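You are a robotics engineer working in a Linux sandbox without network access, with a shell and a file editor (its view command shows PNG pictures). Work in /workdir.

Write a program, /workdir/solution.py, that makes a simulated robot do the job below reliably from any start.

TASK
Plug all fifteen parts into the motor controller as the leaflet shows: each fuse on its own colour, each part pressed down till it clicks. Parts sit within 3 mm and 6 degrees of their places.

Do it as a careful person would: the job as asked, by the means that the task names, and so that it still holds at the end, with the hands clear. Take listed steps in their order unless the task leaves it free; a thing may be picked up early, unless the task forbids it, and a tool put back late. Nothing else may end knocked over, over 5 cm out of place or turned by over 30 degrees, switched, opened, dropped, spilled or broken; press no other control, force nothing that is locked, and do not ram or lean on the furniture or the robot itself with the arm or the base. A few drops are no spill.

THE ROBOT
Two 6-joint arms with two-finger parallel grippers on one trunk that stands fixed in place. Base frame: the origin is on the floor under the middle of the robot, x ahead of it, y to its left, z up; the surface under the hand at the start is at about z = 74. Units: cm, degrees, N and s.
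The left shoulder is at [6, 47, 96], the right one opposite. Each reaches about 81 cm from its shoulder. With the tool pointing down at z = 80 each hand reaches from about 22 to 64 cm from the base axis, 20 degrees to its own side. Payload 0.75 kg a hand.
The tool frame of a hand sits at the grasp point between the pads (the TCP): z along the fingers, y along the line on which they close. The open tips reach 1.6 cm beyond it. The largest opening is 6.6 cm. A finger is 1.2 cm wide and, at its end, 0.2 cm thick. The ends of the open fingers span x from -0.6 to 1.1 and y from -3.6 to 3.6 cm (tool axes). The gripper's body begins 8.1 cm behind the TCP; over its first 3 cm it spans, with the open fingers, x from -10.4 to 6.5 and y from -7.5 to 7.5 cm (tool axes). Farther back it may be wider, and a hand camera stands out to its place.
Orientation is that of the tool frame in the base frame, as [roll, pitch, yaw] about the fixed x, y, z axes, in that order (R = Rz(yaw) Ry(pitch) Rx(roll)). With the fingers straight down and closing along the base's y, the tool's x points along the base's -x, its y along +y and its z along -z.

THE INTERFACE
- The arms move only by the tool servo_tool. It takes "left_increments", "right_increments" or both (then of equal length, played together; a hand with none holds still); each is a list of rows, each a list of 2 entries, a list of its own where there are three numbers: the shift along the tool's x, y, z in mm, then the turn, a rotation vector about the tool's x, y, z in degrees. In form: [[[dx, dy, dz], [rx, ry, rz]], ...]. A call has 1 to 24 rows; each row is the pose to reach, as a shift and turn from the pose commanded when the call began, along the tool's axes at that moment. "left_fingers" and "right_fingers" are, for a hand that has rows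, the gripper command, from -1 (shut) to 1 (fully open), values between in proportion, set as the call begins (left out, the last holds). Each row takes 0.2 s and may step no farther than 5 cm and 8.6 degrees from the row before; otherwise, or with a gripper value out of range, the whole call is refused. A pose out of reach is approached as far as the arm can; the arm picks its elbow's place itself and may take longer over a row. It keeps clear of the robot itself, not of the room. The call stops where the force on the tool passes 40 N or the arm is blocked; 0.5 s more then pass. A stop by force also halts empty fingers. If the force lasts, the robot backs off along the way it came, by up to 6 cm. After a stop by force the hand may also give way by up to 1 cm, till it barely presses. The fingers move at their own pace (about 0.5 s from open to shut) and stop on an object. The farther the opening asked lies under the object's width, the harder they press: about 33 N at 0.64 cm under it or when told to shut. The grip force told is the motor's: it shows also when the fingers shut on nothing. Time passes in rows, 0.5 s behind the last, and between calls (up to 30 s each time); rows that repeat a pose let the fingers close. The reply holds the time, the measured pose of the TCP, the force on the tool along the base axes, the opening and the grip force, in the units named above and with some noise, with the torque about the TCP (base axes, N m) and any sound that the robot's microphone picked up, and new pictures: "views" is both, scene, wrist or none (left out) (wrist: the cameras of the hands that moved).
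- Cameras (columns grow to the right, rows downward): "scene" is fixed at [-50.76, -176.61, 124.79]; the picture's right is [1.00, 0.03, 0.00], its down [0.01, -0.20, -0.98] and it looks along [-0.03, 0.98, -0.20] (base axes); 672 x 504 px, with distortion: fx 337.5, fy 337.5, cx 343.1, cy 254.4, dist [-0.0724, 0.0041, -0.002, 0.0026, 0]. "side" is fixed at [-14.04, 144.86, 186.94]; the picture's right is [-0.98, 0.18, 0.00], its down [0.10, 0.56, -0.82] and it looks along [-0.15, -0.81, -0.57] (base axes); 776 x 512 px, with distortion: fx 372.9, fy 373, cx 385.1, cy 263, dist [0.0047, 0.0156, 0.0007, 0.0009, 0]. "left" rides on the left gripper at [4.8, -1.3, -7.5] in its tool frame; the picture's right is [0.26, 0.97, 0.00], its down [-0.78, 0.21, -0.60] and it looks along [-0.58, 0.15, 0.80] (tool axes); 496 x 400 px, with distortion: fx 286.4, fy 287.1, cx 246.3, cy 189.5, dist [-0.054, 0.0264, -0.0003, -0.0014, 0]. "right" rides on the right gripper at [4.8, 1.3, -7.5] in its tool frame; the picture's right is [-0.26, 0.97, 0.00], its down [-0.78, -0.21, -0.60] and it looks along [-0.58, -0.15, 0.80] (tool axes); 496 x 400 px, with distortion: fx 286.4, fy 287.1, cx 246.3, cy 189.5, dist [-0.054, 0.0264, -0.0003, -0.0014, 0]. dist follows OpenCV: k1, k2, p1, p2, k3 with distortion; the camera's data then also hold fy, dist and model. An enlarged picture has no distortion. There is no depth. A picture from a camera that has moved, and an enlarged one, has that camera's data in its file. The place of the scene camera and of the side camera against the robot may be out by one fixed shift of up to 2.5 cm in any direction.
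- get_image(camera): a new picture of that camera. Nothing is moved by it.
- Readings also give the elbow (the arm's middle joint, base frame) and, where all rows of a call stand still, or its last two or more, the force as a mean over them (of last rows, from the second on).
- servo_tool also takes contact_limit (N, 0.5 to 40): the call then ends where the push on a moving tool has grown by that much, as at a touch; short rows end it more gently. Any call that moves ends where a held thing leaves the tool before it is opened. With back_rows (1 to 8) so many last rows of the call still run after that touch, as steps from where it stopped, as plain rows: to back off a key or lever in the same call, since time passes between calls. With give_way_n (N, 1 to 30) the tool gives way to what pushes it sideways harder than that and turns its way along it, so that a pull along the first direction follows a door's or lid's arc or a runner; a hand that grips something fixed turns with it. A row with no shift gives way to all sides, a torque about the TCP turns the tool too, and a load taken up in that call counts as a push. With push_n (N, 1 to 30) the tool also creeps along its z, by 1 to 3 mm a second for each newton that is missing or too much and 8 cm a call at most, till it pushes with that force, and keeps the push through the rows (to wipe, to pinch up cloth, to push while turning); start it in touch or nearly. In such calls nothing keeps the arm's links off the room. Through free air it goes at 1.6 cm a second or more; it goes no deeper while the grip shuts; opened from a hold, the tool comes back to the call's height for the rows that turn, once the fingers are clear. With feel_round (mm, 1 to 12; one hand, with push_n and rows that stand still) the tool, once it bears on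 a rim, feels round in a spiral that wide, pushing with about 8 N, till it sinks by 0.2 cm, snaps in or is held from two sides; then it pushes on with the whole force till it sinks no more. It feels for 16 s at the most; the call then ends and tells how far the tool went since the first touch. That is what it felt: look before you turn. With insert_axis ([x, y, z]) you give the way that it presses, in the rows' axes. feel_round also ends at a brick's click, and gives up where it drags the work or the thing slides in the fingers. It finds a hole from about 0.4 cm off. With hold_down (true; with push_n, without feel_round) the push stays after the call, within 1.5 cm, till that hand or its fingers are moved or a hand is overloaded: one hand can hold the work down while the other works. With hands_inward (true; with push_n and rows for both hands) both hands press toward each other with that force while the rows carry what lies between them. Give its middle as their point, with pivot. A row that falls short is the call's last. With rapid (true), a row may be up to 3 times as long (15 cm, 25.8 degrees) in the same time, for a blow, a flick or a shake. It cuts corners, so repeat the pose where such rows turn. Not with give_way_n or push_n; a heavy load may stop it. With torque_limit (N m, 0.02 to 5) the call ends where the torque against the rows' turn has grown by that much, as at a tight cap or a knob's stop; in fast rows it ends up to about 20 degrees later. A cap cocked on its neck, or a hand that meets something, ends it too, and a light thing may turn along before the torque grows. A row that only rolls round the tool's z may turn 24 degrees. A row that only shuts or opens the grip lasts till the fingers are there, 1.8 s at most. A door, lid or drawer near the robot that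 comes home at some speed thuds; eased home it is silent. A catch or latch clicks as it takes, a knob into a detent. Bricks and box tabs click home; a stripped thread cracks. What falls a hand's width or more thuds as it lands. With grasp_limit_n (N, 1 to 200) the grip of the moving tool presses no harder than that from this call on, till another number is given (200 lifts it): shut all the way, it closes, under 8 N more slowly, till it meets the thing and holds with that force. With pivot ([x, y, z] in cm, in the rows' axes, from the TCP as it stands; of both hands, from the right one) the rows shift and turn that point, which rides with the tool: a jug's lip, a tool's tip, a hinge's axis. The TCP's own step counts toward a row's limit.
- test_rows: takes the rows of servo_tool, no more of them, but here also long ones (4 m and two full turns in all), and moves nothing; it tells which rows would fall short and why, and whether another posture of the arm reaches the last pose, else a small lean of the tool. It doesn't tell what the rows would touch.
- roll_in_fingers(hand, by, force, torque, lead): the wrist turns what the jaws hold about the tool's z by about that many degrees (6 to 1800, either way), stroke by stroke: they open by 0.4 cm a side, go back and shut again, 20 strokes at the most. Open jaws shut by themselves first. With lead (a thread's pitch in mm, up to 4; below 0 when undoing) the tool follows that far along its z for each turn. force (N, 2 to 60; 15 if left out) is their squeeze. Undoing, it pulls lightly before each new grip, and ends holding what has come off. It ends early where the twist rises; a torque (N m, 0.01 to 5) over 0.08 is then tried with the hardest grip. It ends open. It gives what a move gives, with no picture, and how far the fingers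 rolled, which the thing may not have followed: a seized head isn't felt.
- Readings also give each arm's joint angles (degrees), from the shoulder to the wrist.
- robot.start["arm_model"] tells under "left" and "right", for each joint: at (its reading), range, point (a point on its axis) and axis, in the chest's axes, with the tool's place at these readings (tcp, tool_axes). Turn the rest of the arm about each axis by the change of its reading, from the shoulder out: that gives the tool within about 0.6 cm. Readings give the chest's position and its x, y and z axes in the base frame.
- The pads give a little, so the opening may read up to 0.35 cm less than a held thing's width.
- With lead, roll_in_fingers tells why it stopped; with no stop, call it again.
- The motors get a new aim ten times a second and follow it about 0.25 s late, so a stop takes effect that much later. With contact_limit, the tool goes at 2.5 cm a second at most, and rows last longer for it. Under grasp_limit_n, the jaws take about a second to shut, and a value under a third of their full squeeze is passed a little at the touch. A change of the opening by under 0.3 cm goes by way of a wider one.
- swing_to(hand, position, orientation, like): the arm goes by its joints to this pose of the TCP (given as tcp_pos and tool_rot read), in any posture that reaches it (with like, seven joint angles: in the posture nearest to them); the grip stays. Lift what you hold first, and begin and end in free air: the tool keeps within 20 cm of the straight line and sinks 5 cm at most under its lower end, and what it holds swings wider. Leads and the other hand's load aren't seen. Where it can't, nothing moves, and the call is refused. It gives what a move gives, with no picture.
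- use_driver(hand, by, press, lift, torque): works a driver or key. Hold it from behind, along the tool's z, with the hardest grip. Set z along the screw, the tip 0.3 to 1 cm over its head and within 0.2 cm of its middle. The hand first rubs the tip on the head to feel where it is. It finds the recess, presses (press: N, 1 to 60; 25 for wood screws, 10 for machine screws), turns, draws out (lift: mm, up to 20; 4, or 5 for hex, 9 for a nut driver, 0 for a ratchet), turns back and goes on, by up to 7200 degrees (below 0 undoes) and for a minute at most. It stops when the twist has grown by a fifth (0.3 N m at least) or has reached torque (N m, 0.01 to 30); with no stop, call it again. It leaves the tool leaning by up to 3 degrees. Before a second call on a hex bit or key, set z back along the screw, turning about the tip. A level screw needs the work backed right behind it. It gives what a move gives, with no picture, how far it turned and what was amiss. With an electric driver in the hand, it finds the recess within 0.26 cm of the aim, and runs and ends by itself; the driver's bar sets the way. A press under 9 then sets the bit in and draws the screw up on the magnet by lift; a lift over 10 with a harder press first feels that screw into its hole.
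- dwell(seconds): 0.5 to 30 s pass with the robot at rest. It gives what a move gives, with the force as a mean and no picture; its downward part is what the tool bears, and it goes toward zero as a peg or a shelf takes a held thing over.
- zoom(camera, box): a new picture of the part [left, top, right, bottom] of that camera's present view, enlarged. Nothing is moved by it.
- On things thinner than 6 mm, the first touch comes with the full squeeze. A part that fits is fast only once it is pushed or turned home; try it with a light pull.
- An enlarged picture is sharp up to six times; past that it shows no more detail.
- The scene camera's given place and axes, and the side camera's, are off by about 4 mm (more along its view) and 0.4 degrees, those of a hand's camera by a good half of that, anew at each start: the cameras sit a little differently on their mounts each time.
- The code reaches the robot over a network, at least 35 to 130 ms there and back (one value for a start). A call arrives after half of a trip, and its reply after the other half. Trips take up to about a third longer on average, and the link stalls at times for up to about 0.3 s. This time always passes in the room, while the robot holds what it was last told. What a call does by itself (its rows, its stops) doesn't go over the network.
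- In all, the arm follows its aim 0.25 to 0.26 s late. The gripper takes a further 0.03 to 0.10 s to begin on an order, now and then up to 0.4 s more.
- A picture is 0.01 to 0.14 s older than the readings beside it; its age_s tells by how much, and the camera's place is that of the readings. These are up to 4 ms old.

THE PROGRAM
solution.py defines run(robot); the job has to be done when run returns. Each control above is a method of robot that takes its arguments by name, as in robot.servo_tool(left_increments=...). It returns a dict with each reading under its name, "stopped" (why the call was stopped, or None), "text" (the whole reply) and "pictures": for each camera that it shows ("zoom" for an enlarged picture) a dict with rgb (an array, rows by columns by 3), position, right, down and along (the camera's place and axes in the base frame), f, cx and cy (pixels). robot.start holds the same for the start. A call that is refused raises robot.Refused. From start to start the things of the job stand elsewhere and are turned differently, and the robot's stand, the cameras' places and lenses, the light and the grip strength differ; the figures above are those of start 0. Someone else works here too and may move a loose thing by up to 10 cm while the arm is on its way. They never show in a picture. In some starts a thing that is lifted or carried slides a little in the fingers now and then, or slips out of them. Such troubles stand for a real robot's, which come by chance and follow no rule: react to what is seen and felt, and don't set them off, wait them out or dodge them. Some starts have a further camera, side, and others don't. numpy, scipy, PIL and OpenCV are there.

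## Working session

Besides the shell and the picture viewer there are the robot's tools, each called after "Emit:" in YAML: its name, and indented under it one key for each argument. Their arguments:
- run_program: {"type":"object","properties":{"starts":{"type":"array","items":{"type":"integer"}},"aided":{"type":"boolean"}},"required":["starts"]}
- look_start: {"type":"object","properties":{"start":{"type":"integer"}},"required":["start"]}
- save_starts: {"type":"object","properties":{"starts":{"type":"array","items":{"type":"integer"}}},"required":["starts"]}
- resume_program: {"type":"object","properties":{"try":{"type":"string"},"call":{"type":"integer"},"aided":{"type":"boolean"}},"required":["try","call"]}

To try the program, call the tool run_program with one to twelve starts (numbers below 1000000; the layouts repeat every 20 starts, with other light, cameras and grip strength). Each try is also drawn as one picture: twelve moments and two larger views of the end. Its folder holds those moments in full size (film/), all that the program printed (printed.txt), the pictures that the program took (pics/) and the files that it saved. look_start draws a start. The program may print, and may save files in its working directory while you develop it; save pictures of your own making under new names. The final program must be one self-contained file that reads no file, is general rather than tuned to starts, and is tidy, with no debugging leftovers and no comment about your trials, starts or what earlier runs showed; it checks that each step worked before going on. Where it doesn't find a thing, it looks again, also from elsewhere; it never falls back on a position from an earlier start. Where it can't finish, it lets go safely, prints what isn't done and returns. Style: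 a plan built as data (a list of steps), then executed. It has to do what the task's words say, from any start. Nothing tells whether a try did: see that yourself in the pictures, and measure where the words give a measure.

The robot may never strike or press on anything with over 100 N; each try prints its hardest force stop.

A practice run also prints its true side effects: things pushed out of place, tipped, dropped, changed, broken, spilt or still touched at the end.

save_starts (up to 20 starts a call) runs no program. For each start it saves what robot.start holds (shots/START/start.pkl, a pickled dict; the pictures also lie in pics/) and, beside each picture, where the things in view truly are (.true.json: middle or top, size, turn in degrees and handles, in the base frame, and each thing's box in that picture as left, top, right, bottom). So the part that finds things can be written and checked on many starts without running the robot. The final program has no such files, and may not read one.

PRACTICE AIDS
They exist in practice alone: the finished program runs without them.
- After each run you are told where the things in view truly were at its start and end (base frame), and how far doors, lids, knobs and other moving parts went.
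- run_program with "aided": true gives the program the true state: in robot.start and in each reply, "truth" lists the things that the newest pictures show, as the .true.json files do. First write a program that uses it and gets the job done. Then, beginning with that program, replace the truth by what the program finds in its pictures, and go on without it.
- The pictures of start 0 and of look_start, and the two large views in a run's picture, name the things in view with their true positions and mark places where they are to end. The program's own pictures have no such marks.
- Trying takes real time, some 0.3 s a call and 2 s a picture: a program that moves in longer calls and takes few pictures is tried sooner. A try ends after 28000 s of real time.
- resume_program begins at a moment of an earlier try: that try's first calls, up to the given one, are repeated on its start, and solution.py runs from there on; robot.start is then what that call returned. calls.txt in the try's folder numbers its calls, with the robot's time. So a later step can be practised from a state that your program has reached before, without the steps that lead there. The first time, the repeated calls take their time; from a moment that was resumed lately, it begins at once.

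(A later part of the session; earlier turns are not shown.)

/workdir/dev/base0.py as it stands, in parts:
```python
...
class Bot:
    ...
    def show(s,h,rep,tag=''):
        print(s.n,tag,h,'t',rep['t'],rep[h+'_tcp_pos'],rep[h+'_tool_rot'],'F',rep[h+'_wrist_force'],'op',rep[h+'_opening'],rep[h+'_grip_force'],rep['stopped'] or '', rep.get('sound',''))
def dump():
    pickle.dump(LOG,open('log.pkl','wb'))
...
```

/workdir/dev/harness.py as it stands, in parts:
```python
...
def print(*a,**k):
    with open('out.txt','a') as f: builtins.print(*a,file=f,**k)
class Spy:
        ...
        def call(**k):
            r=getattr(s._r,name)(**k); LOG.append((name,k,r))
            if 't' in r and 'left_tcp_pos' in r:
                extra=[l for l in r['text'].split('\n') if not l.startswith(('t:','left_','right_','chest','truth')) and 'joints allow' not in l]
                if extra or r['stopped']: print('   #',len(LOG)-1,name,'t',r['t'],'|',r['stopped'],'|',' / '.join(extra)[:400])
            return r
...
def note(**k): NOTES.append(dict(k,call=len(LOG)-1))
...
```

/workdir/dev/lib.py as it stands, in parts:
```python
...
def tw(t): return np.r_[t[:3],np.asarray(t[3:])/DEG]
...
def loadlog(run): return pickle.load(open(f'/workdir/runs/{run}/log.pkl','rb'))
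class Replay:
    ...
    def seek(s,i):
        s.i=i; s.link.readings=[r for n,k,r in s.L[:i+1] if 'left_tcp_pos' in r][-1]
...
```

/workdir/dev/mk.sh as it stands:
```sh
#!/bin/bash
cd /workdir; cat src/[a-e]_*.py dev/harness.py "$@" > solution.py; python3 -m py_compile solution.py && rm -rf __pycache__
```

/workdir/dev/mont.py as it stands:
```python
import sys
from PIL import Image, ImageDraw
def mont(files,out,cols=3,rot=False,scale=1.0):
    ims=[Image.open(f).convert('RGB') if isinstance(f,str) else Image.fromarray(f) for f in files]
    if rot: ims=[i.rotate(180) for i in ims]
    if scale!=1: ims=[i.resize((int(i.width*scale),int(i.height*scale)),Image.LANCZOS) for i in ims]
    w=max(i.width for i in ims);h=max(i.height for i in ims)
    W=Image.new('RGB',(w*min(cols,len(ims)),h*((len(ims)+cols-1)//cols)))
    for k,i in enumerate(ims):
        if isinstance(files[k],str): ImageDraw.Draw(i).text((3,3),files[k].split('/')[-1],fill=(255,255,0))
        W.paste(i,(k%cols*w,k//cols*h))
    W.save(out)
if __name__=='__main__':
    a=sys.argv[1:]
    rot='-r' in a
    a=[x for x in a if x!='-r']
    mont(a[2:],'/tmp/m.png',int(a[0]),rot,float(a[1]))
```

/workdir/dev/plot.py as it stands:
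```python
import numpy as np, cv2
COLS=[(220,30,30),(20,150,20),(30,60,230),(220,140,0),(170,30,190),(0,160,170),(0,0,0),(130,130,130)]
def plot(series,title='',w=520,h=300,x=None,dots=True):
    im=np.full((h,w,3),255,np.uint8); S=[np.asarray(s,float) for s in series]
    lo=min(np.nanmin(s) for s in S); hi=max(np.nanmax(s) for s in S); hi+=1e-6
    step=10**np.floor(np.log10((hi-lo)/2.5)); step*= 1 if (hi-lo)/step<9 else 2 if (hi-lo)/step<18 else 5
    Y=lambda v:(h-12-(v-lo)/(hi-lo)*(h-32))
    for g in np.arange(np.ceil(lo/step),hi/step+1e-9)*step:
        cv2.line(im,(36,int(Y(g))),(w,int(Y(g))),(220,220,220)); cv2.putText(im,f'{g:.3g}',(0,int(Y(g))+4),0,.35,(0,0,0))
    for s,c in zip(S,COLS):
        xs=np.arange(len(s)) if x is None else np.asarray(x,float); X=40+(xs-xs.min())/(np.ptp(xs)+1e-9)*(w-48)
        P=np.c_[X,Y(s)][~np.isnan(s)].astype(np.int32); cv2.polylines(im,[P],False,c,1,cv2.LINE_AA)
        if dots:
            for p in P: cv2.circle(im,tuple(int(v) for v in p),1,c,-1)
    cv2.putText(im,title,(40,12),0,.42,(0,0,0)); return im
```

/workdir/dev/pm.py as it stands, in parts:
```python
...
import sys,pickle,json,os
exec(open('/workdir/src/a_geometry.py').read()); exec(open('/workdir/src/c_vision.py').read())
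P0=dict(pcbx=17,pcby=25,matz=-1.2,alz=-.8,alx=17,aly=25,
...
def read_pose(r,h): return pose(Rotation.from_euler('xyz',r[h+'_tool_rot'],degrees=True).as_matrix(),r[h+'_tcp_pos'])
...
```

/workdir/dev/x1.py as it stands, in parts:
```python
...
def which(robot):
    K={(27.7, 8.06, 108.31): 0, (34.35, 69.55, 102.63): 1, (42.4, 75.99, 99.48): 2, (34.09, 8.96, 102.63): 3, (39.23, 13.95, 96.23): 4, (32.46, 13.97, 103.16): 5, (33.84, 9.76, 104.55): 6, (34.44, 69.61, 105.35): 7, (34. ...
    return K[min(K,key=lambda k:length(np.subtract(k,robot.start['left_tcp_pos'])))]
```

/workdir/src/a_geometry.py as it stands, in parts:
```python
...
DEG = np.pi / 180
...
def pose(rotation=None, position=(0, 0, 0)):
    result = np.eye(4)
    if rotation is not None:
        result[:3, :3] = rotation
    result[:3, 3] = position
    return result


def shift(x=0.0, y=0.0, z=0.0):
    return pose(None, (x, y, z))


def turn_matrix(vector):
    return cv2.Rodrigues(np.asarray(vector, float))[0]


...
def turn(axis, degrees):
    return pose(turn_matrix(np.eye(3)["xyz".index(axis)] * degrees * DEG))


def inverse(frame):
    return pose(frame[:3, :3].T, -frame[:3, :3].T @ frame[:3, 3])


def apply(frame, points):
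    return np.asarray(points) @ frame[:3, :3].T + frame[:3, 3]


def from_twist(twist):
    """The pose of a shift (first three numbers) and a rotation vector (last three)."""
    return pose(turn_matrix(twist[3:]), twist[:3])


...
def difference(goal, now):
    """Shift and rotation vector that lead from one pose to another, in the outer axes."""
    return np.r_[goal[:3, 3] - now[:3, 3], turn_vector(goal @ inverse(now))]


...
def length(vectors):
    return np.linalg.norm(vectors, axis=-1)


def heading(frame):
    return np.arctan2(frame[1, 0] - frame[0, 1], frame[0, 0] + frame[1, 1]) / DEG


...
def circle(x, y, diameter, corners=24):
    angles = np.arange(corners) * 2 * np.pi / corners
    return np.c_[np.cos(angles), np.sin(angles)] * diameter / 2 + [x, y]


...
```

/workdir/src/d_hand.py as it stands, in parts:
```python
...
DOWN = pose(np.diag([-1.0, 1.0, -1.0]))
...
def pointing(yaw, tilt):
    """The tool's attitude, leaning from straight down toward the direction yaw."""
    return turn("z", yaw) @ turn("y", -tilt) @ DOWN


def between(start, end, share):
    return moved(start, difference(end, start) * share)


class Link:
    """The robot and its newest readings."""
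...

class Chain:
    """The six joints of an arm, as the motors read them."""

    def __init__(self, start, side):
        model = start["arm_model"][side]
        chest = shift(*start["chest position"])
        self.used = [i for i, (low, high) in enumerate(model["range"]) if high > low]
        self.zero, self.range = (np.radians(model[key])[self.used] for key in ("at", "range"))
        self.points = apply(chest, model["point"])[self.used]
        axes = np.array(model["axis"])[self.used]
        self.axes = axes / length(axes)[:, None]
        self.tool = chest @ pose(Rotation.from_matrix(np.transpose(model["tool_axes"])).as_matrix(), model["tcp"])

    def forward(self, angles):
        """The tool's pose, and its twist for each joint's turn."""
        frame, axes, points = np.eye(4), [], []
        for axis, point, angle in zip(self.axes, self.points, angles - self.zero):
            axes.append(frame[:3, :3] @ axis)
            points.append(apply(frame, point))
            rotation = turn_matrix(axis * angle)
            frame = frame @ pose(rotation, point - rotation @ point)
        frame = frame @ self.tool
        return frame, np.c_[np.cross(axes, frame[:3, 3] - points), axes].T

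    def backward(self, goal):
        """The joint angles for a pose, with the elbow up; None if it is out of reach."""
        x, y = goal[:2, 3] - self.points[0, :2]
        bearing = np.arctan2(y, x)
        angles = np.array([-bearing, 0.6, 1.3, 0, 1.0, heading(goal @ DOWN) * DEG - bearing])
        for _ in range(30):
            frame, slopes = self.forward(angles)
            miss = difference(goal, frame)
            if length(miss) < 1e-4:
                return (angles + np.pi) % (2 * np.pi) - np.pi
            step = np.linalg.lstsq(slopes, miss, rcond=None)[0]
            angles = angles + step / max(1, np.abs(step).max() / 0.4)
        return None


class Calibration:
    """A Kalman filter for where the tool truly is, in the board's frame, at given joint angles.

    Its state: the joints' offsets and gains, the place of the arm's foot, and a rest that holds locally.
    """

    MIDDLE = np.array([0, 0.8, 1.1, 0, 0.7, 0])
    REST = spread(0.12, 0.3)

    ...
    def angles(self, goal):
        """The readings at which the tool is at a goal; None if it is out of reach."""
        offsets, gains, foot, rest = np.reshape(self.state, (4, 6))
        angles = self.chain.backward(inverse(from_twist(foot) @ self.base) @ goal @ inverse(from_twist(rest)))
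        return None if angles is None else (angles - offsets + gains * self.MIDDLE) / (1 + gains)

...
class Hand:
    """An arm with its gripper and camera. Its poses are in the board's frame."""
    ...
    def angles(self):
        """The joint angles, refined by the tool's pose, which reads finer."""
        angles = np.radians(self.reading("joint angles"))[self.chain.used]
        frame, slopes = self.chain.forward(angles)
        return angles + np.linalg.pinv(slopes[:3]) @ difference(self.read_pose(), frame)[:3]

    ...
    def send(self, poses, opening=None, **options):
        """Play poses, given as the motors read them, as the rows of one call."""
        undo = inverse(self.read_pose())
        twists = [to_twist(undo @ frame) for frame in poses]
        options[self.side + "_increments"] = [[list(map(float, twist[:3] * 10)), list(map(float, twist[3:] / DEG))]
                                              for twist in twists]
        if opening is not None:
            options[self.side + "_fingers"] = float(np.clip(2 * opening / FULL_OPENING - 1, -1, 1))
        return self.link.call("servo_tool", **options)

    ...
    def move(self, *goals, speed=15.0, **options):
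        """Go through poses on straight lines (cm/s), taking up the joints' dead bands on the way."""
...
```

View /tmp/m.png

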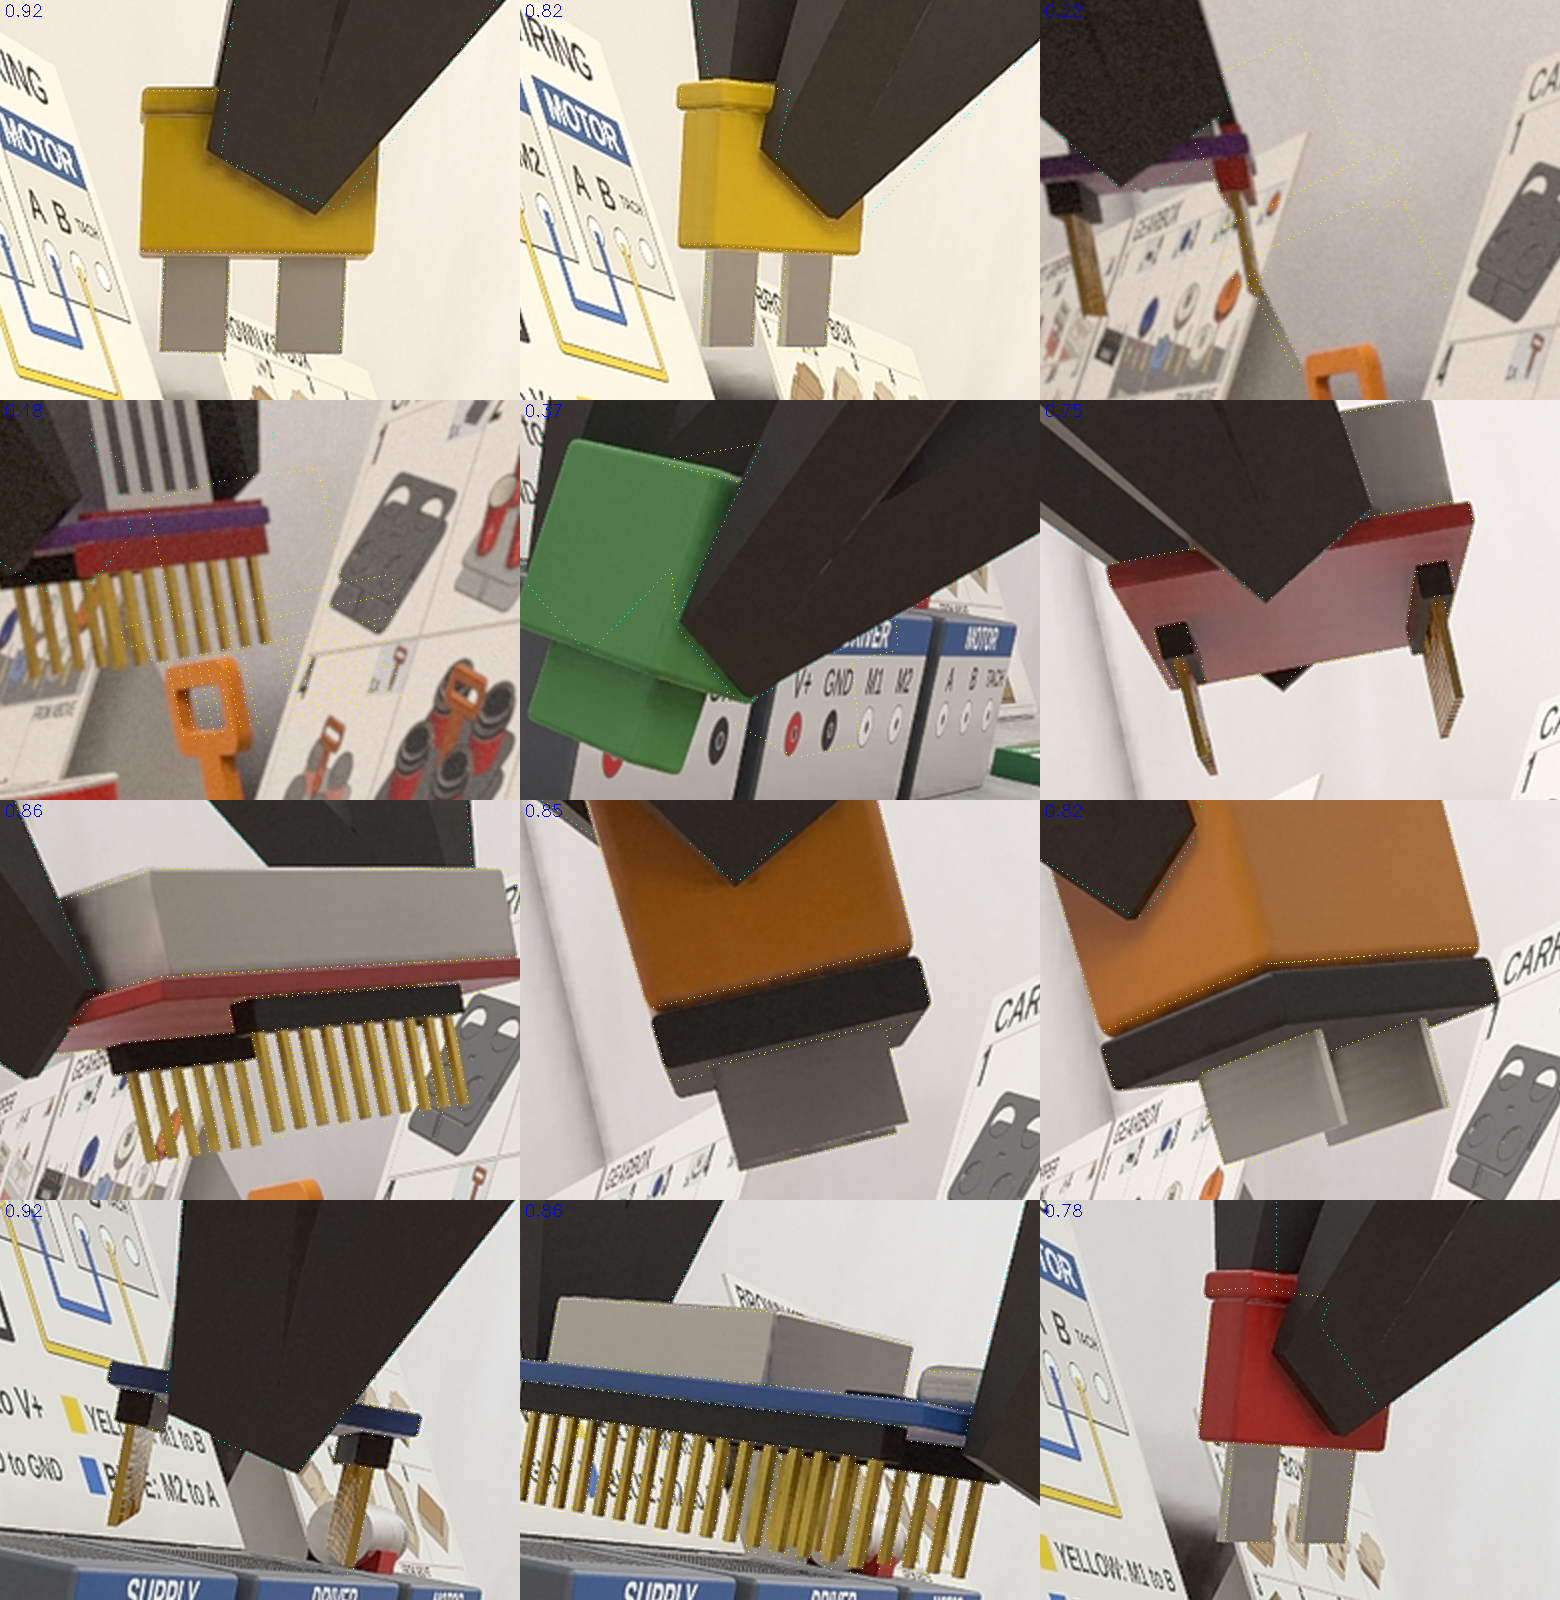

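```bash
cd /workdir && cat > dev/lag.py <<'E'
exec(open('/workdir/dev/lib.py').read())
def ik(ch,T,q):
    for _ in range(6):
        F,J=ch.forward(q); q=q+np.linalg.lstsq(J,difference(T,F),rcond=None)[0]
    return q
rows=[]
for run in [f'008_start{i}' for i in (0,2,3,4,5,6,7,8)]+[f'009_start{i}' for i in (1,2,3,4)]:
    L,N=loadlog(run)
    for side in ('left','right'):
        R=Replay(L); h=Hand(R.link,side); ch=h.chain; q=h.angles(); J=ch.forward(q)[1]
        qc=q+J[2]*np.array([0,7.7/450,6.3/570,3.8/150,4.5/220,0])*DEG*.5; C=ch.forward(qc)[0]
        if run=='008_start0': print(tw(difference(C,DOWN)))
        for i,(n,k,r) in enumerate(L):
            if n!='servo_tool' or side+'_increments' not in k: continue
            if r['stopped'] or 'push_n' in k or 'reach' in r['text']: break
            inc=k[side+'_increments']; f=lambda a:C@from_twist(np.r_[np.array(a[0])/10,np.array(a[1])*DEG])
            prev=f(inc[-2]) if len(inc)>1 else C; C=f(inc[-1]); R.seek(i); q=h.angles(); qc=ik(ch,C,q); qp=ik(ch,prev,qc)
            T,J=ch.forward(q); d=-T[:3,2]*18; Jw=np.vstack([(J[:3]+np.cross(J[3:].T,d).T)/100,J[3:]])
            rows.append((qc-q,qc-qp,J[2],q,Jw.T@np.r_[r[side+'_wrist_force'],r[side+'_wrist_torque']]))
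lag,dq,Jz,Q,tau=(np.array(a) for a in zip(*rows)); print(len(lag))
def scat(x,y,t):
    im=np.full((300,520,3),255,np.uint8); X=lambda v:(40+(v-x.min())/np.ptp(x)*470); Y=lambda v:150-v*50
    for g in np.arange(-3,3.1,.5): cv2.line(im,(30,int(Y(g))),(520,int(Y(g))),(220,220,220)); cv2.putText(im,str(g),(0,int(Y(g))+4),0,.35,(0,0,0))
    cv2.line(im,(int(X(0)),0),(int(X(0)),300),(200,200,200))
    for a,b in zip(X(x),Y(y)): cv2.circle(im,(int(a),int(b)),2,(200,0,0),-1)
    cv2.putText(im,t+f' x {x.min():.2f}..{x.max():.2f}',(40,12),0,.42,(0,0,0)); return im
mont([scat(np.arcsinh(dq[:,j]/DEG*2),lag[:,j]/DEG,f'j{j} lag vs asinh(2dq)') for j in range(6)]+[scat(tau[:,j],lag[:,j]/DEG,f'j{j} lag vs tau') for j in range(6)],'/tmp/m.png',3)
pickle.dump((lag,dq,Jz,Q,tau),open('/tmp/lag.pkl','wb'))
E
python3 dev/lag.py
```

```text
[ 27.68   8.1  108.69   0.31   0.25  -0.3 ]
[ 31.52 -15.91 107.79  -0.32   0.07   0.22]
281
```

View /tmp/m.png

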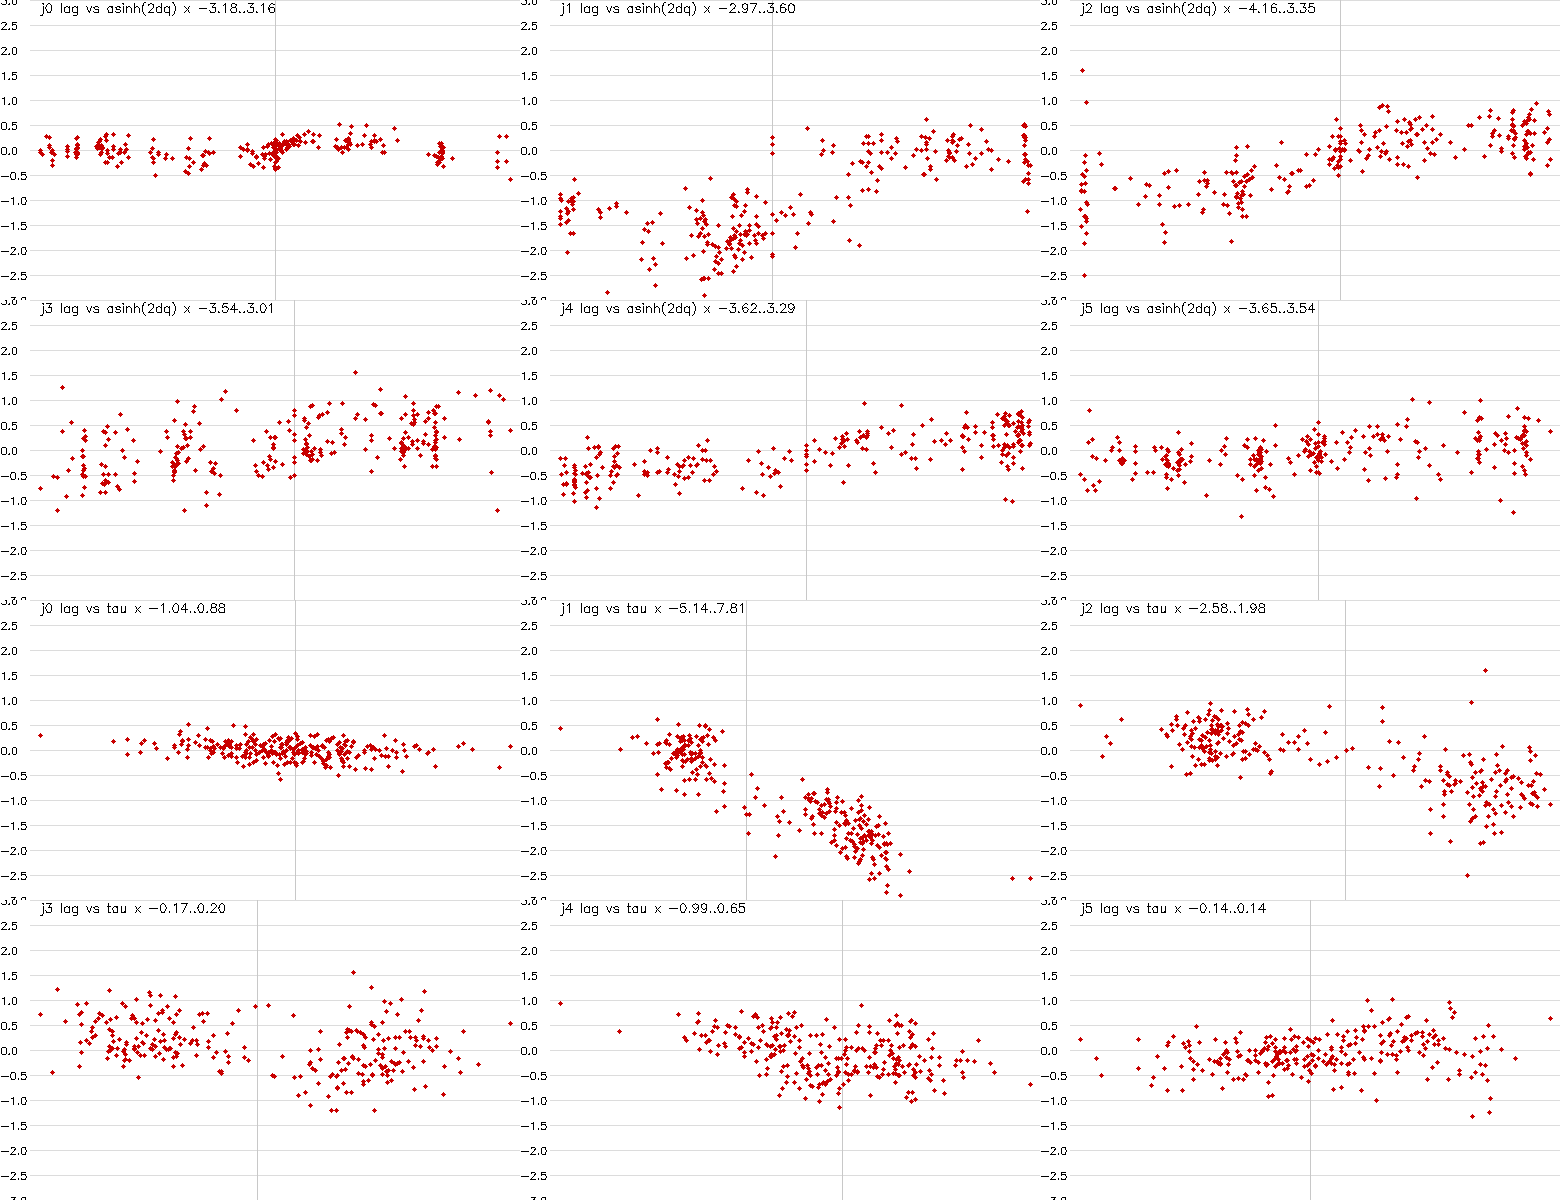

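```bash
cd /workdir && cat > dev/e4.py <<'E'
def experiment(robot):
    n=which(robot); link=Link(robot); hs=[Hand(link,s) for s in ('left','right')]
    for h in hs: h.move(shift(38,h.sign*33,100)@pointing(0,0),speed=20)
    h=hs[n%2]; rng=np.random.default_rng(n)
    C=shift(45,h.sign*20,92)@pointing(0,10); h.move(C); qc=h.chain.backward(C)
    link.call('swing_to',hand=h.side,position=list(map(float,C[:3,3])),orientation=list(map(float,Rotation.from_matrix(C[:3,:3]).as_euler('xyz',degrees=True))))
    def send(Ts,tag):
        nonlocal C
        qs=[h.chain.backward(T) for T in Ts]; q0=h.angles(); h.send([h.read_pose()@inverse(C)@T for T in Ts]); C=Ts[-1]
        note(what='q',tag=tag,side=h.side,qs=qs,q0=q0,q=h.angles(),tool=h.read_pose(),C=C)
    def line(G,step): k=int(max(length(difference(G,C)[:3])/step,length(difference(G,C)[3:])/(6*DEG)))+1; return [between(C,G,(i+1)/k) for i in range(k)]
    for i in range(20):
        while True:
            G=shift(rng.uniform(44,63),h.sign*rng.uniform(-3,26),85)@pointing(-h.sign*rng.choice([0,0,30]),rng.uniform(15,45)); q=h.chain.backward(G)
            if q is not None and q[1]<66*DEG and q[2]>15*DEG: break
        send(line(shift(0,0,3)@G,3),'far')
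        send(line(shift(0,0,1)@G,1),'down')
        for k in range(2): send(line(shift(*rng.normal(0,.2,2),rng.uniform(-.6,0))@C,1),'small')
        send([shift(0,0,z)@C for z in (2.4,2.4,0,0)],'peck')
        send(line(shift(0,0,3.5)@C,1),'up')
        send(line(shift(*rng.normal(0,1.5,2),0)@C,1),'side')
E
dev/mk.sh dev/x1.py dev/e4.py
```

```text
(no output)
```

Emit:
run_program:
  starts: [5,6,7,8]

```text
start 5: the program ran to its end; ended at 172 s after 144 calls; force stops 0; side effects: none; picture: runs/012_start5/film.png
truly, at the start (base frame, cm): processor module middle [49.0, -24.3, 76.1], turned -90.0 degrees; display module middle [63.0, 24.5, 76.2], turned -90.0 degrees; driver module middle [56.0, 26.9, 76.4], turned -90.0 degrees; driver module middle [56.0, 21.6, 76.4], turned -90.0 degrees; driver module middle [56.0, 16.3, 76.4], turned -90.0 degrees; plug-in relay middle [49.0, 25.0, 77.3], turned -90.0 degrees; plug-in relay middle [49.0, 17.5, 77.3], turned -90.0 degrees; encoder knob middle [63.0, 17.0, 76.8], turned -90.0 degrees; small black lid middle [46.8, 35.4, 75.8], turned -90.0 degrees; red patch lead middle [44.8, -58.8, 74.3]; controller main board middle [55.0, -0.5, 76.7], turned -90.0 degrees; controller kit board middle [56.0, -0.5, 75.0], turned -90.0 degrees; red patch plug middle [54.9, -63.3, 74.6], turned -90.0 degrees; small black lid middle [58.5, 35.6, 75.8], turned -90.0 degrees; small black lid middle [47.5, 44.7, 75.8], turned -90.0 degrees; red patch plug middle [54.9, -54.3, 74.6], turned -90.0 degrees
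truly, at the end (base frame, cm): processor module middle [49.0, -24.3, 76.1], turned -90.0 degrees; display module middle [63.0, 24.5, 76.2], turned -90.0 degrees; driver module middle [56.0, 26.9, 76.4], turned -90.0 degrees; driver module middle [56.0, 21.6, 76.4], turned -90.0 degrees; driver module middle [56.0, 16.3, 76.4], turned -90.0 degrees; terminal plug middle [63.0, -17.3, 76.5], turned -90.0 degrees; plug-in relay middle [49.0, 25.0, 77.3], turned -90.0 degrees; plug-in relay middle [49.0, 17.5, 77.3], turned -90.0 degrees; red fuse middle [56.0, -22.6, 76.2], turned -90.0 degrees; blue fuse middle [56.0, -27.9, 76.2], turned -90.0 degrees; yellow fuse middle [56.0, -17.3, 76.2], turned -90.0 degrees; encoder knob middle [63.0, 17.0, 76.8], turned -90.0 degrees; encoder knob middle [49.0, -17.3, 76.8], turned -90.0 degrees; controller main board middle [55.0, -0.5, 76.7], turned -90.0 degrees; controller kit board middle [56.0, -0.5, 75.0], turned -90.0 degrees; small black lid middle [46.8, 35.4, 75.8], turned -90.0 degrees
calls 145 real 162 cpu 2

start 6: the program ran to its end; ended at 179 s after 144 calls; force stops 0; side effects: none; picture: runs/012_start6/film.png
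truly, at the start (base frame, cm): processor module middle [49.0, -24.3, 76.1], turned -90.0 degrees; display module middle [63.0, 24.5, 76.2], turned -90.0 degrees; driver module middle [56.0, 26.9, 76.4], turned -90.0 degrees; driver module middle [56.0, 21.6, 76.4], turned -90.0 degrees; driver module middle [56.0, 16.3, 76.4], turned -90.0 degrees; terminal plug middle [63.0, -17.3, 76.5], turned -90.0 degrees; terminal plug middle [63.0, -22.6, 76.5], turned -90.0 degrees; terminal plug middle [63.0, -27.9, 76.5], turned -90.0 degrees; plug-in relay middle [49.0, 25.0, 77.3], turned -90.0 degrees; plug-in relay middle [49.0, 17.5, 77.3], turned -90.0 degrees; encoder knob middle [63.0, 17.0, 76.8], turned -90.0 degrees; encoder knob middle [49.0, -17.3, 76.8], turned -90.0 degrees; red patch lead middle [44.8, -58.8, 74.3]; controller main board middle [55.0, -0.5, 76.7], turned -90.0 degrees; red patch plug middle [54.9, -63.3, 74.6], turned -90.0 degrees; controller kit board middle [56.0, -0.5, 75.0], turned -90.0 degrees
truly, at the end (base frame, cm): processor module middle [49.0, -24.3, 76.1], turned -90.0 degrees; display module middle [63.0, 24.5, 76.2], turned -90.0 degrees; driver module middle [56.0, 26.9, 76.4], turned -90.0 degrees; driver module middle [56.0, 21.6, 76.4], turned -90.0 degrees; driver module middle [56.0, 16.3, 76.4], turned -90.0 degrees; terminal plug middle [63.0, -17.3, 76.5], turned -90.0 degrees; terminal plug middle [63.0, -22.6, 76.5], turned -90.0 degrees; terminal plug middle [63.0, -27.9, 76.5], turned -90.0 degrees; plug-in relay middle [49.0, 25.0, 77.3], turned -90.0 degrees; plug-in relay middle [49.0, 17.5, 77.3], turned -90.0 degrees; red fuse middle [56.0, -22.6, 76.2], turned -90.0 degrees; blue fuse middle [56.0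, -27.9, 76.2], turned -90.0 degrees; encoder knob middle [63.0, 17.0, 76.8], turned -90.0 degrees; encoder knob middle [49.0, -17.3, 76.8], turned -90.0 degrees; controller main board middle [55.0, -0.5, 76.7], turned -90.0 degrees; controller kit board middle [56.0, -0.5, 75.0], turned -90.0 degrees
calls 145 real 166 cpu 1

start 7: the program ran to its end; ended at 174 s after 144 calls; force stops 0; side effects: none; picture: runs/012_start7/film.png
truly, at the start (base frame, cm): processor module middle [49.0, -24.3, 76.1], turned -90.0 degrees; display module middle [63.0, 24.5, 76.2], turned -90.0 degrees; driver module middle [56.0, 26.9, 76.4], turned -90.0 degrees; driver module middle [56.0, 21.6, 76.4], turned -90.0 degrees; driver module middle [56.0, 16.3, 76.4], turned -90.0 degrees; terminal plug middle [63.0, -17.3, 76.5], turned -90.0 degrees; terminal plug middle [63.0, -22.6, 76.5], turned -90.0 degrees; terminal plug middle [63.0, -27.9, 76.5], turned -90.0 degrees; plug-in relay middle [49.0, 25.0, 77.3], turned -90.0 degrees; plug-in relay middle [49.0, 17.5, 77.3], turned -90.0 degrees; red fuse middle [56.0, -22.6, 76.2], turned -90.0 degrees; blue fuse middle [56.0, -27.9, 76.2], turned -90.0 degrees; yellow fuse middle [56.0, -17.3, 76.2], turned -90.0 degrees; encoder knob middle [63.0, 17.0, 76.8], turned -90.0 degrees; encoder knob middle [49.0, -17.3, 76.8], turned -90.0 degrees; cup carrier middle [52.5, 59.5, 76.9], turned -90.0 degrees
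truly, at the end (base frame, cm): processor module middle [49.0, -24.3, 76.1], turned -90.0 degrees; display module middle [63.0, 24.5, 76.2], turned -90.0 degrees; driver module middle [56.0, 26.9, 76.4], turned -90.0 degrees; driver module middle [56.0, 21.6, 76.4], turned -90.0 degrees; driver module middle [56.0, 16.3, 76.4], turned -90.0 degrees; terminal plug middle [63.0, -17.3, 76.5], turned -90.0 degrees; terminal plug middle [63.0, -22.6, 76.5], turned -90.0 degrees; terminal plug middle [63.0, -27.9, 76.5], turned -90.0 degrees; plug-in relay middle [49.0, 25.0, 77.3], turned -90.0 degrees; plug-in relay middle [49.0, 17.5, 77.3], turned -90.0 degrees; red fuse middle [56.0, -22.6, 76.2], turned -90.0 degrees; blue fuse middle [56.0, -27.9, 76.2], turned -90.0 degrees; yellow fuse middle [56.0, -17.3, 76.2], turned -90.0 degrees; encoder knob middle [63.0, 17.0, 76.8], turned -90.0 degrees; encoder knob middle [49.0, -17.3, 76.8], turned -90.0 degrees; controller main board middle [55.0, -0.5, 76.7], turned -90.0 degrees
calls 145 real 160 cpu 2

start 8: the program ran to its end; ended at 172 s after 144 calls; force stops 0; side effects: none; picture: runs/012_start8/film.png
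truly, at the start (base frame, cm): processor module middle [49.0, -24.3, 76.1], turned -90.0 degrees; display module middle [63.0, 24.5, 76.2], turned -90.0 degrees; terminal plug middle [63.0, -17.3, 76.5], turned -90.0 degrees; terminal plug middle [63.0, -22.6, 76.5], turned -90.0 degrees; terminal plug middle [63.0, -27.9, 76.5], turned -90.0 degrees; plug-in relay middle [49.0, 25.0, 77.3], turned -90.0 degrees; plug-in relay middle [49.0, 17.5, 77.3], turned -90.0 degrees; red fuse middle [56.0, -22.6, 76.2], turned -90.0 degrees; blue fuse middle [56.0, -27.9, 76.2], turned -90.0 degrees; yellow fuse middle [56.0, -17.3, 76.2], turned -90.0 degrees; encoder knob middle [49.0, -17.3, 76.8], turned -90.0 degrees; cup carrier middle [52.5, 59.5, 76.9], turned -90.0 degrees; cup practice board middle [56.0, 61.0, 75.5], turned -90.0 degrees; small black lid middle [47.5, 44.7, 75.8], turned -90.0 degrees; carrier handle middle [66.5, 59.5, 81.1], turned -90.0 degrees; controller main board middle [55.0, -0.5, 76.7], turned -90.0 degrees
truly, at the end (base frame, cm): processor module middle [49.0, -24.3, 76.1], turned -90.0 degrees; display module middle [63.0, 24.5, 76.2], turned -90.0 degrees; terminal plug middle [63.0, -22.6, 76.5], turned -90.0 degrees; terminal plug middle [63.0, -27.9, 76.5], turned -90.0 degrees; plug-in relay middle [49.0, 25.0, 77.3], turned -90.0 degrees; plug-in relay middle [49.0, 17.5, 77.3], turned -90.0 degrees; blue fuse middle [56.0, -27.9, 76.2], turned -90.0 degrees; encoder knob middle [49.0, -17.3, 76.8], turned -90.0 degrees; controller main board middle [55.0, -0.5, 76.7], turned -90.0 degrees; controller kit board middle [56.0, -0.5, 75.0], turned -90.0 degrees; black patch lead middle [44.8, -44.3, 74.3]; black patch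 plug middle [54.9, -39.8, 74.6], turned -90.0 degrees; black patch plug middle [54.9, -48.8, 74.6], turned -90.0 degrees; controller leaflet middle [83.2, -4.6, 87.3], turned -89.0 degrees; small black lid middle [46.8, 35.4, 75.8], turned -90.0 degrees; red patch lead middle [44.8, -58.8, 74.3]
calls 145 real 161 cpu 2
```

```bash
cd /workdir && cat > dev/lag.py <<'E'
exec(open('/workdir/dev/lib.py').read())
D=[]
for n in (5,6,7,8):
    L,N=loadlog(f'012_start{n}'); side=N[0]['side']; ch=Chain(L[0][2],side)
    for a,k in zip(N,N[1:]):
        J=ch.forward(k['q'])[1]; D.append(dict(n=n,tag=k['tag'],qs=np.array([a['qs'][-1]]+k['qs']),q0=k['q0'],q=k['q'],J=J,F=L[k['call']][2][side+'_wrist_force']))
lag=np.array([d['qs'][-1]-d['q'] for d in D])/DEG; Jz=np.array([d['J'][2] for d in D]); mv=np.array([d['qs'][-1]-d['qs'][1] if d['tag']=='peck' else d['q']-d['q0'] for d in D])/DEG
tag=np.array([d['tag'] for d in D]); nn=np.array([d['n'] for d in D])
def scat(x,y,c,t):
    im=np.full((400,520,3),255,np.uint8); X=lambda v:(40+(v-x.min())/(np.ptp(x)+1e-9)*470); Y=lambda v:390-(v-y.min())/np.ptp(y)*370
    for g in np.arange(-3,3.1,.25): cv2.line(im,(30,int(Y(g))),(520,int(Y(g))),(220,220,220)); cv2.putText(im,str(g),(0,int(Y(g))+4),0,.35,(0,0,0))
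    for a,b,cc in zip(X(x),Y(y),c): cv2.circle(im,(int(a),int(b)),2,cc,-1)
    cv2.putText(im,t+f' x {x.min():.2f}..{x.max():.2f}',(40,12),0,.42,(0,0,0)); return im
s=tag!='far'
mont([scat(Jz[s,j] if j in(1,2,3,4) else np.arcsinh(mv[s,j]*4),lag[s,j],[(220,0,0) if m>.4 else (0,0,220) if m<-.4 else (170,170,170) for m in mv[s,j]],f'j{j}') for j in range(6)],'/tmp/m.png',3)
for t in dict.fromkeys(tag):
    for n in (5,6,7,8): F=np.array([d['F'] for d in D if d['tag']==t and d['n']==n]); print(t,n,F.mean(0),F.std(0),lag[(tag==t)&(nn==n)].mean(0))
pickle.dump(D,open('/tmp/lag.pkl','wb'))
E
python3 dev/lag.py
```

```text
Traceback (most recent call last):
  File "/workdir/dev/lag.py", line 6, in <module>
    J=ch.forward(k['q'])[1]; D.append(dict(n=n,tag=k['tag'],qs=np.array([a['qs'][-1]]+k['qs']),q0=k['q0'],q=k['q'],J=J,F=L[k['call']][2][side+'_wrist_force']))
                                                               ~~~~~~~~^^^^^^^^^^^^^^^^^^^^^^^
ValueError: setting an array element with a sequence. The requested array has an inhomogeneous shape after 1 dimensions. The detected shape was (5,) + inhomogeneous part.
```

View /tmp/m.png

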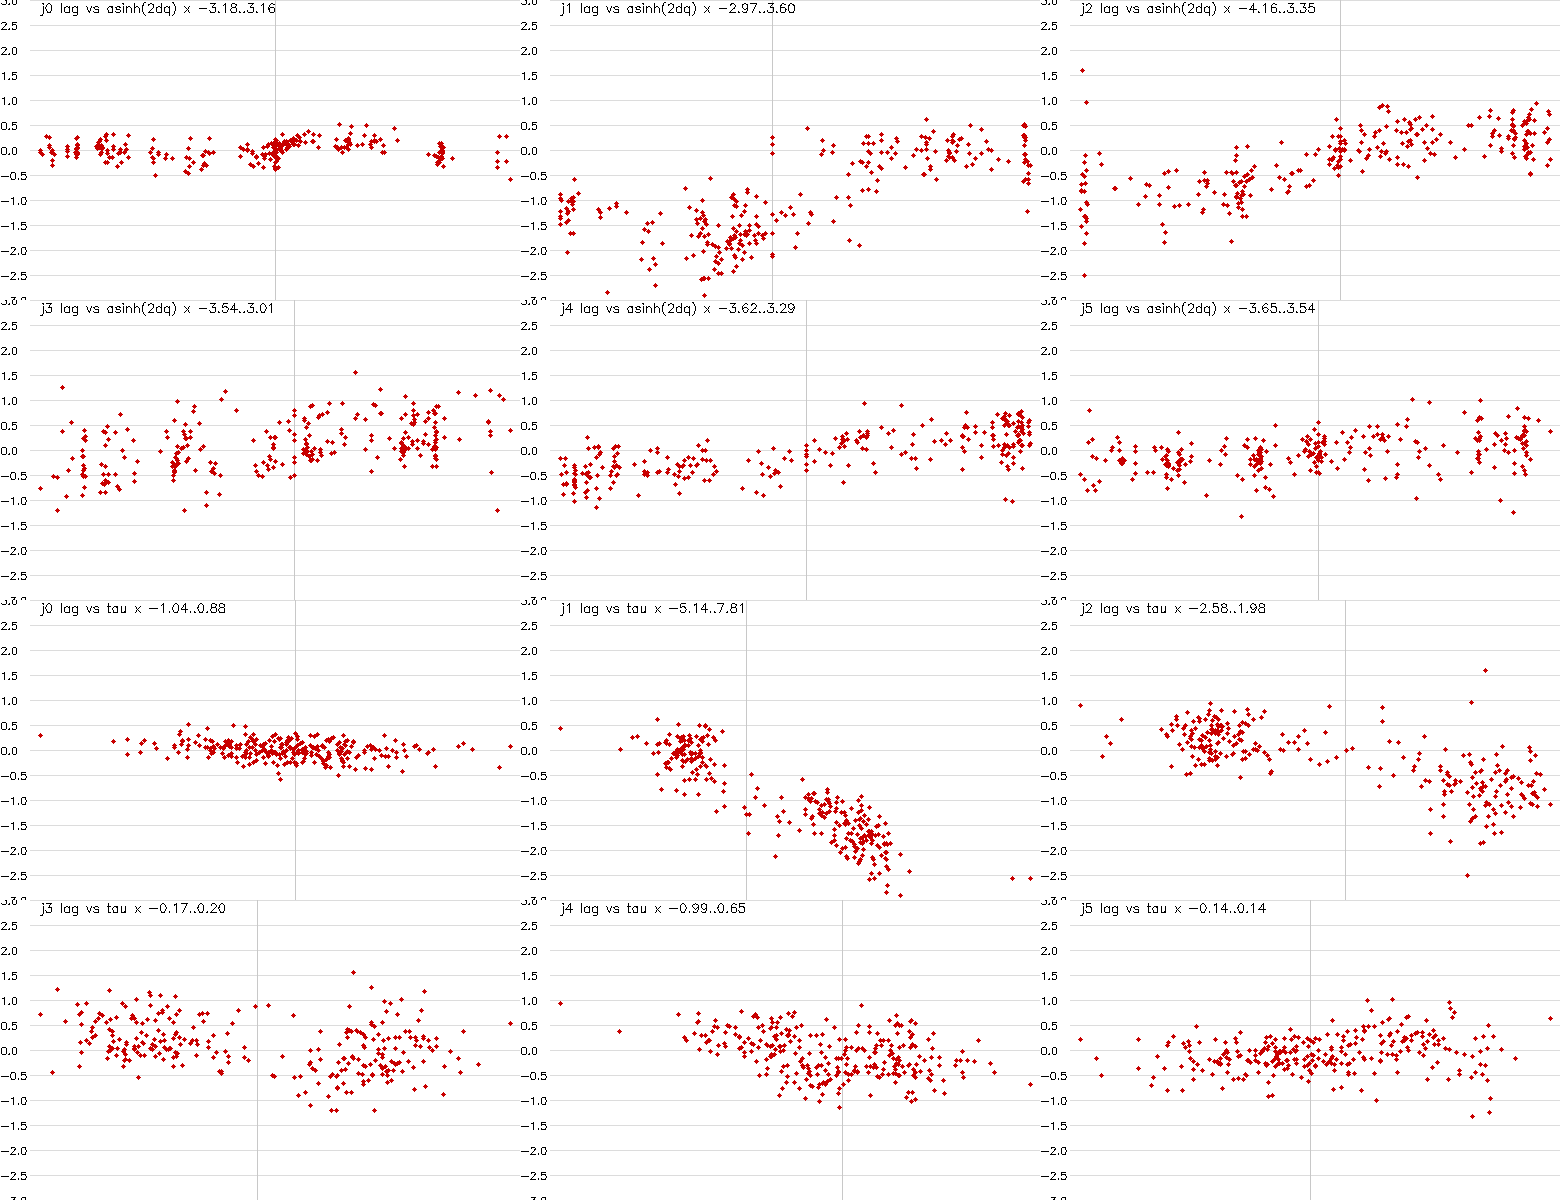

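```bash
cd /workdir && cat > /tmp/a.py <<'E'
exec(open('/workdir/dev/lib.py').read())
np.set_printoptions(precision=3)
L,N=loadlog('012_start5'); ch=Chain(L[0][2],'left')
frame=np.eye(4)
for axis,point,angle in zip(ch.axes,ch.points,-ch.zero):
    print(frame[:3,:3]@axis,apply(frame,point)); R=turn_matrix(axis*angle); frame=frame@pose(R,point-R@point)
print(frame@ch.tool); print(ch.range/DEG)
for n in (5,6,7,8):
    L,N=loadlog(f'012_start{n}')
    for k in N:
        if any(q is None for q in k['qs']): print(n,k['call'],k['tag'],k['q']/DEG,[q is None for q in k['qs']])
E
python3 /tmp/a.py; cat runs/012_start*/out.txt | cut -c1-260
```

```text
[ 0.  0. -1.] [ 6.   47.   91.21]
[-0.  1.  0.] [ 6.   47.   96.02]
[-0.  1.  0.] [ 11.951  47.003 126.021]
[-0.  0. -1.] [ 11.95   47.004 146.024]
[-0.  1.  0.] [ 11.949  46.994 156.024]
[ 0. -0. -1.] [ 11.946  47.004 166.505]
[[  1.      0.001  -0.001  11.947]
 [ -0.001   1.      0.     47.001]
 [  0.001  -0.      1.    176.006]
 [  0.      0.      0.      1.   ]]
[[-175.  175.]
 [-104.   70.]
 [   2.  178.]
 [-175.  175.]
 [-105.  126.]
 [-175.  175.]]
5 94 up [ 42.251  67.865  15.815 -14.71   81.969  42.3  ] [False, False, False, True]
7 67 side [ 44.301  66.77   14.572 -11.002  88.477  43.8  ] [False, True, True, True]
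   # 67 servo_tool t 82.3 | None | right hand out of reach, approached as far as the arm can: row 2 (row 2: joint 2 at its end (1 is at the shoulder); short by 0.7 cm and 0.0 degrees)
```

```bash
cd /workdir && python3 - <<'E'
s=open('src/d_hand.py').read()
a=s.index('class Chain:'); b=s.index('class Calibration:')
s=s[:a]+'''class Chain:
    """The six joints of an arm, as the motors read them. At zero readings the arm points straight up."""

    def __init__(self, start, side):
        model = start["arm_model"][side]
        chest = shift(*start["chest position"])
        self.used = [i for i, (low, high) in enumerate(model["range"]) if high > low]
        self.range = np.radians(model["range"])[self.used]
        self.points = apply(chest, model["point"])[self.used]
        self.axes = unit(np.array(model["axis"])[self.used])
        self.tool = chest @ shift(*model["tcp"])
        tool, axes, self.points = self._joints(-np.radians(model["at"])[self.used])
        self.tool, self.axes = shift(*tool[:3, 3]), np.round(axes)
        self.shoulder, elbow, wrist = self.points[[1, 2, 4]]
        self.upper, self.fore, self.hand = length([elbow - self.shoulder, wrist - elbow, tool[:3, 3] - wrist])
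        self.crook = np.arcsin((elbow - self.shoulder)[0] / self.upper)

    def _joints(self, angles):
        frame, axes, points = np.eye(4), [], []
        for axis, point, angle in zip(self.axes, self.points, angles):
            axes.append(frame[:3, :3] @ axis)
            points.append(apply(frame, point))
            rotation = turn_matrix(axis * angle)
            frame = frame @ pose(rotation, point - rotation @ point)
        return frame @ self.tool, np.array(axes), np.array(points)

    def forward(self, angles):
        return self._joints(angles)[0]

    def slopes(self, angles):
        """The tool's twist for each joint's turn."""
        tool, axes, points = self._joints(angles)
        return np.c_[np.cross(axes, tool[:3, 3] - points), axes].T

    def backward(self, goal):
        """The joint angles for a pose, with the elbow up; stretched if the pose is too far."""
        wrist = apply(goal, [0, 0, -self.hand]) - self.shoulder
        bend = np.arccos(np.clip((wrist @ wrist - self.upper ** 2 - self.fore ** 2) / (2 * self.upper * self.fore), -1, 1))
        lean = np.arctan2(length(wrist[:2]), wrist[2]) - np.arctan2(np.sin(bend), self.upper / self.fore + np.cos(bend))
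        bearing = np.arctan2(wrist[1], wrist[0])
        rest = turn("y", -(lean + bend) / DEG) @ turn("z", -bearing / DEG) @ goal
        return np.array([-bearing, lean - self.crook, bend + self.crook, -np.arctan2(rest[1, 2], rest[0, 2]),
                         np.arccos(np.clip(rest[2, 2], -1, 1)), -np.arctan2(rest[2, 1], -rest[2, 0])])


'''+s[b:]
open('src/d_hand.py','w').write(s)
s=open('src/a_geometry.py').read()
s=s.replace('''def heading(frame):''','''def unit(vectors):
    return vectors / length(vectors)[..., None]


def heading(frame):''')
open('src/a_geometry.py','w').write(s)
s=open('dev/lag.py').read()
s=s.replace("        J=ch.forward(k['q'])[1];","        if any(q is None for q in k['qs']+a['qs']): continue\n        assert np.abs(difference(ch.forward(ch.backward(k['C'])),k['C'])).max()<.06\n        J=ch.slopes(k['q']);")
open('dev/lag.py','w').write(s)
E
python3 dev/lag.py
```

```text
Traceback (most recent call last):
  File "/workdir/dev/lag.py", line 7, in <module>
    assert np.abs(difference(ch.forward(ch.backward(k['C'])),k['C'])).max()<.06
           ^^^^^^^^^^^^^^^^^^^^^^^^^^^^^^^^^^^^^^^^^^^^^^^^^^^^^^^^^^^^^^^^^^^^
AssertionError
```

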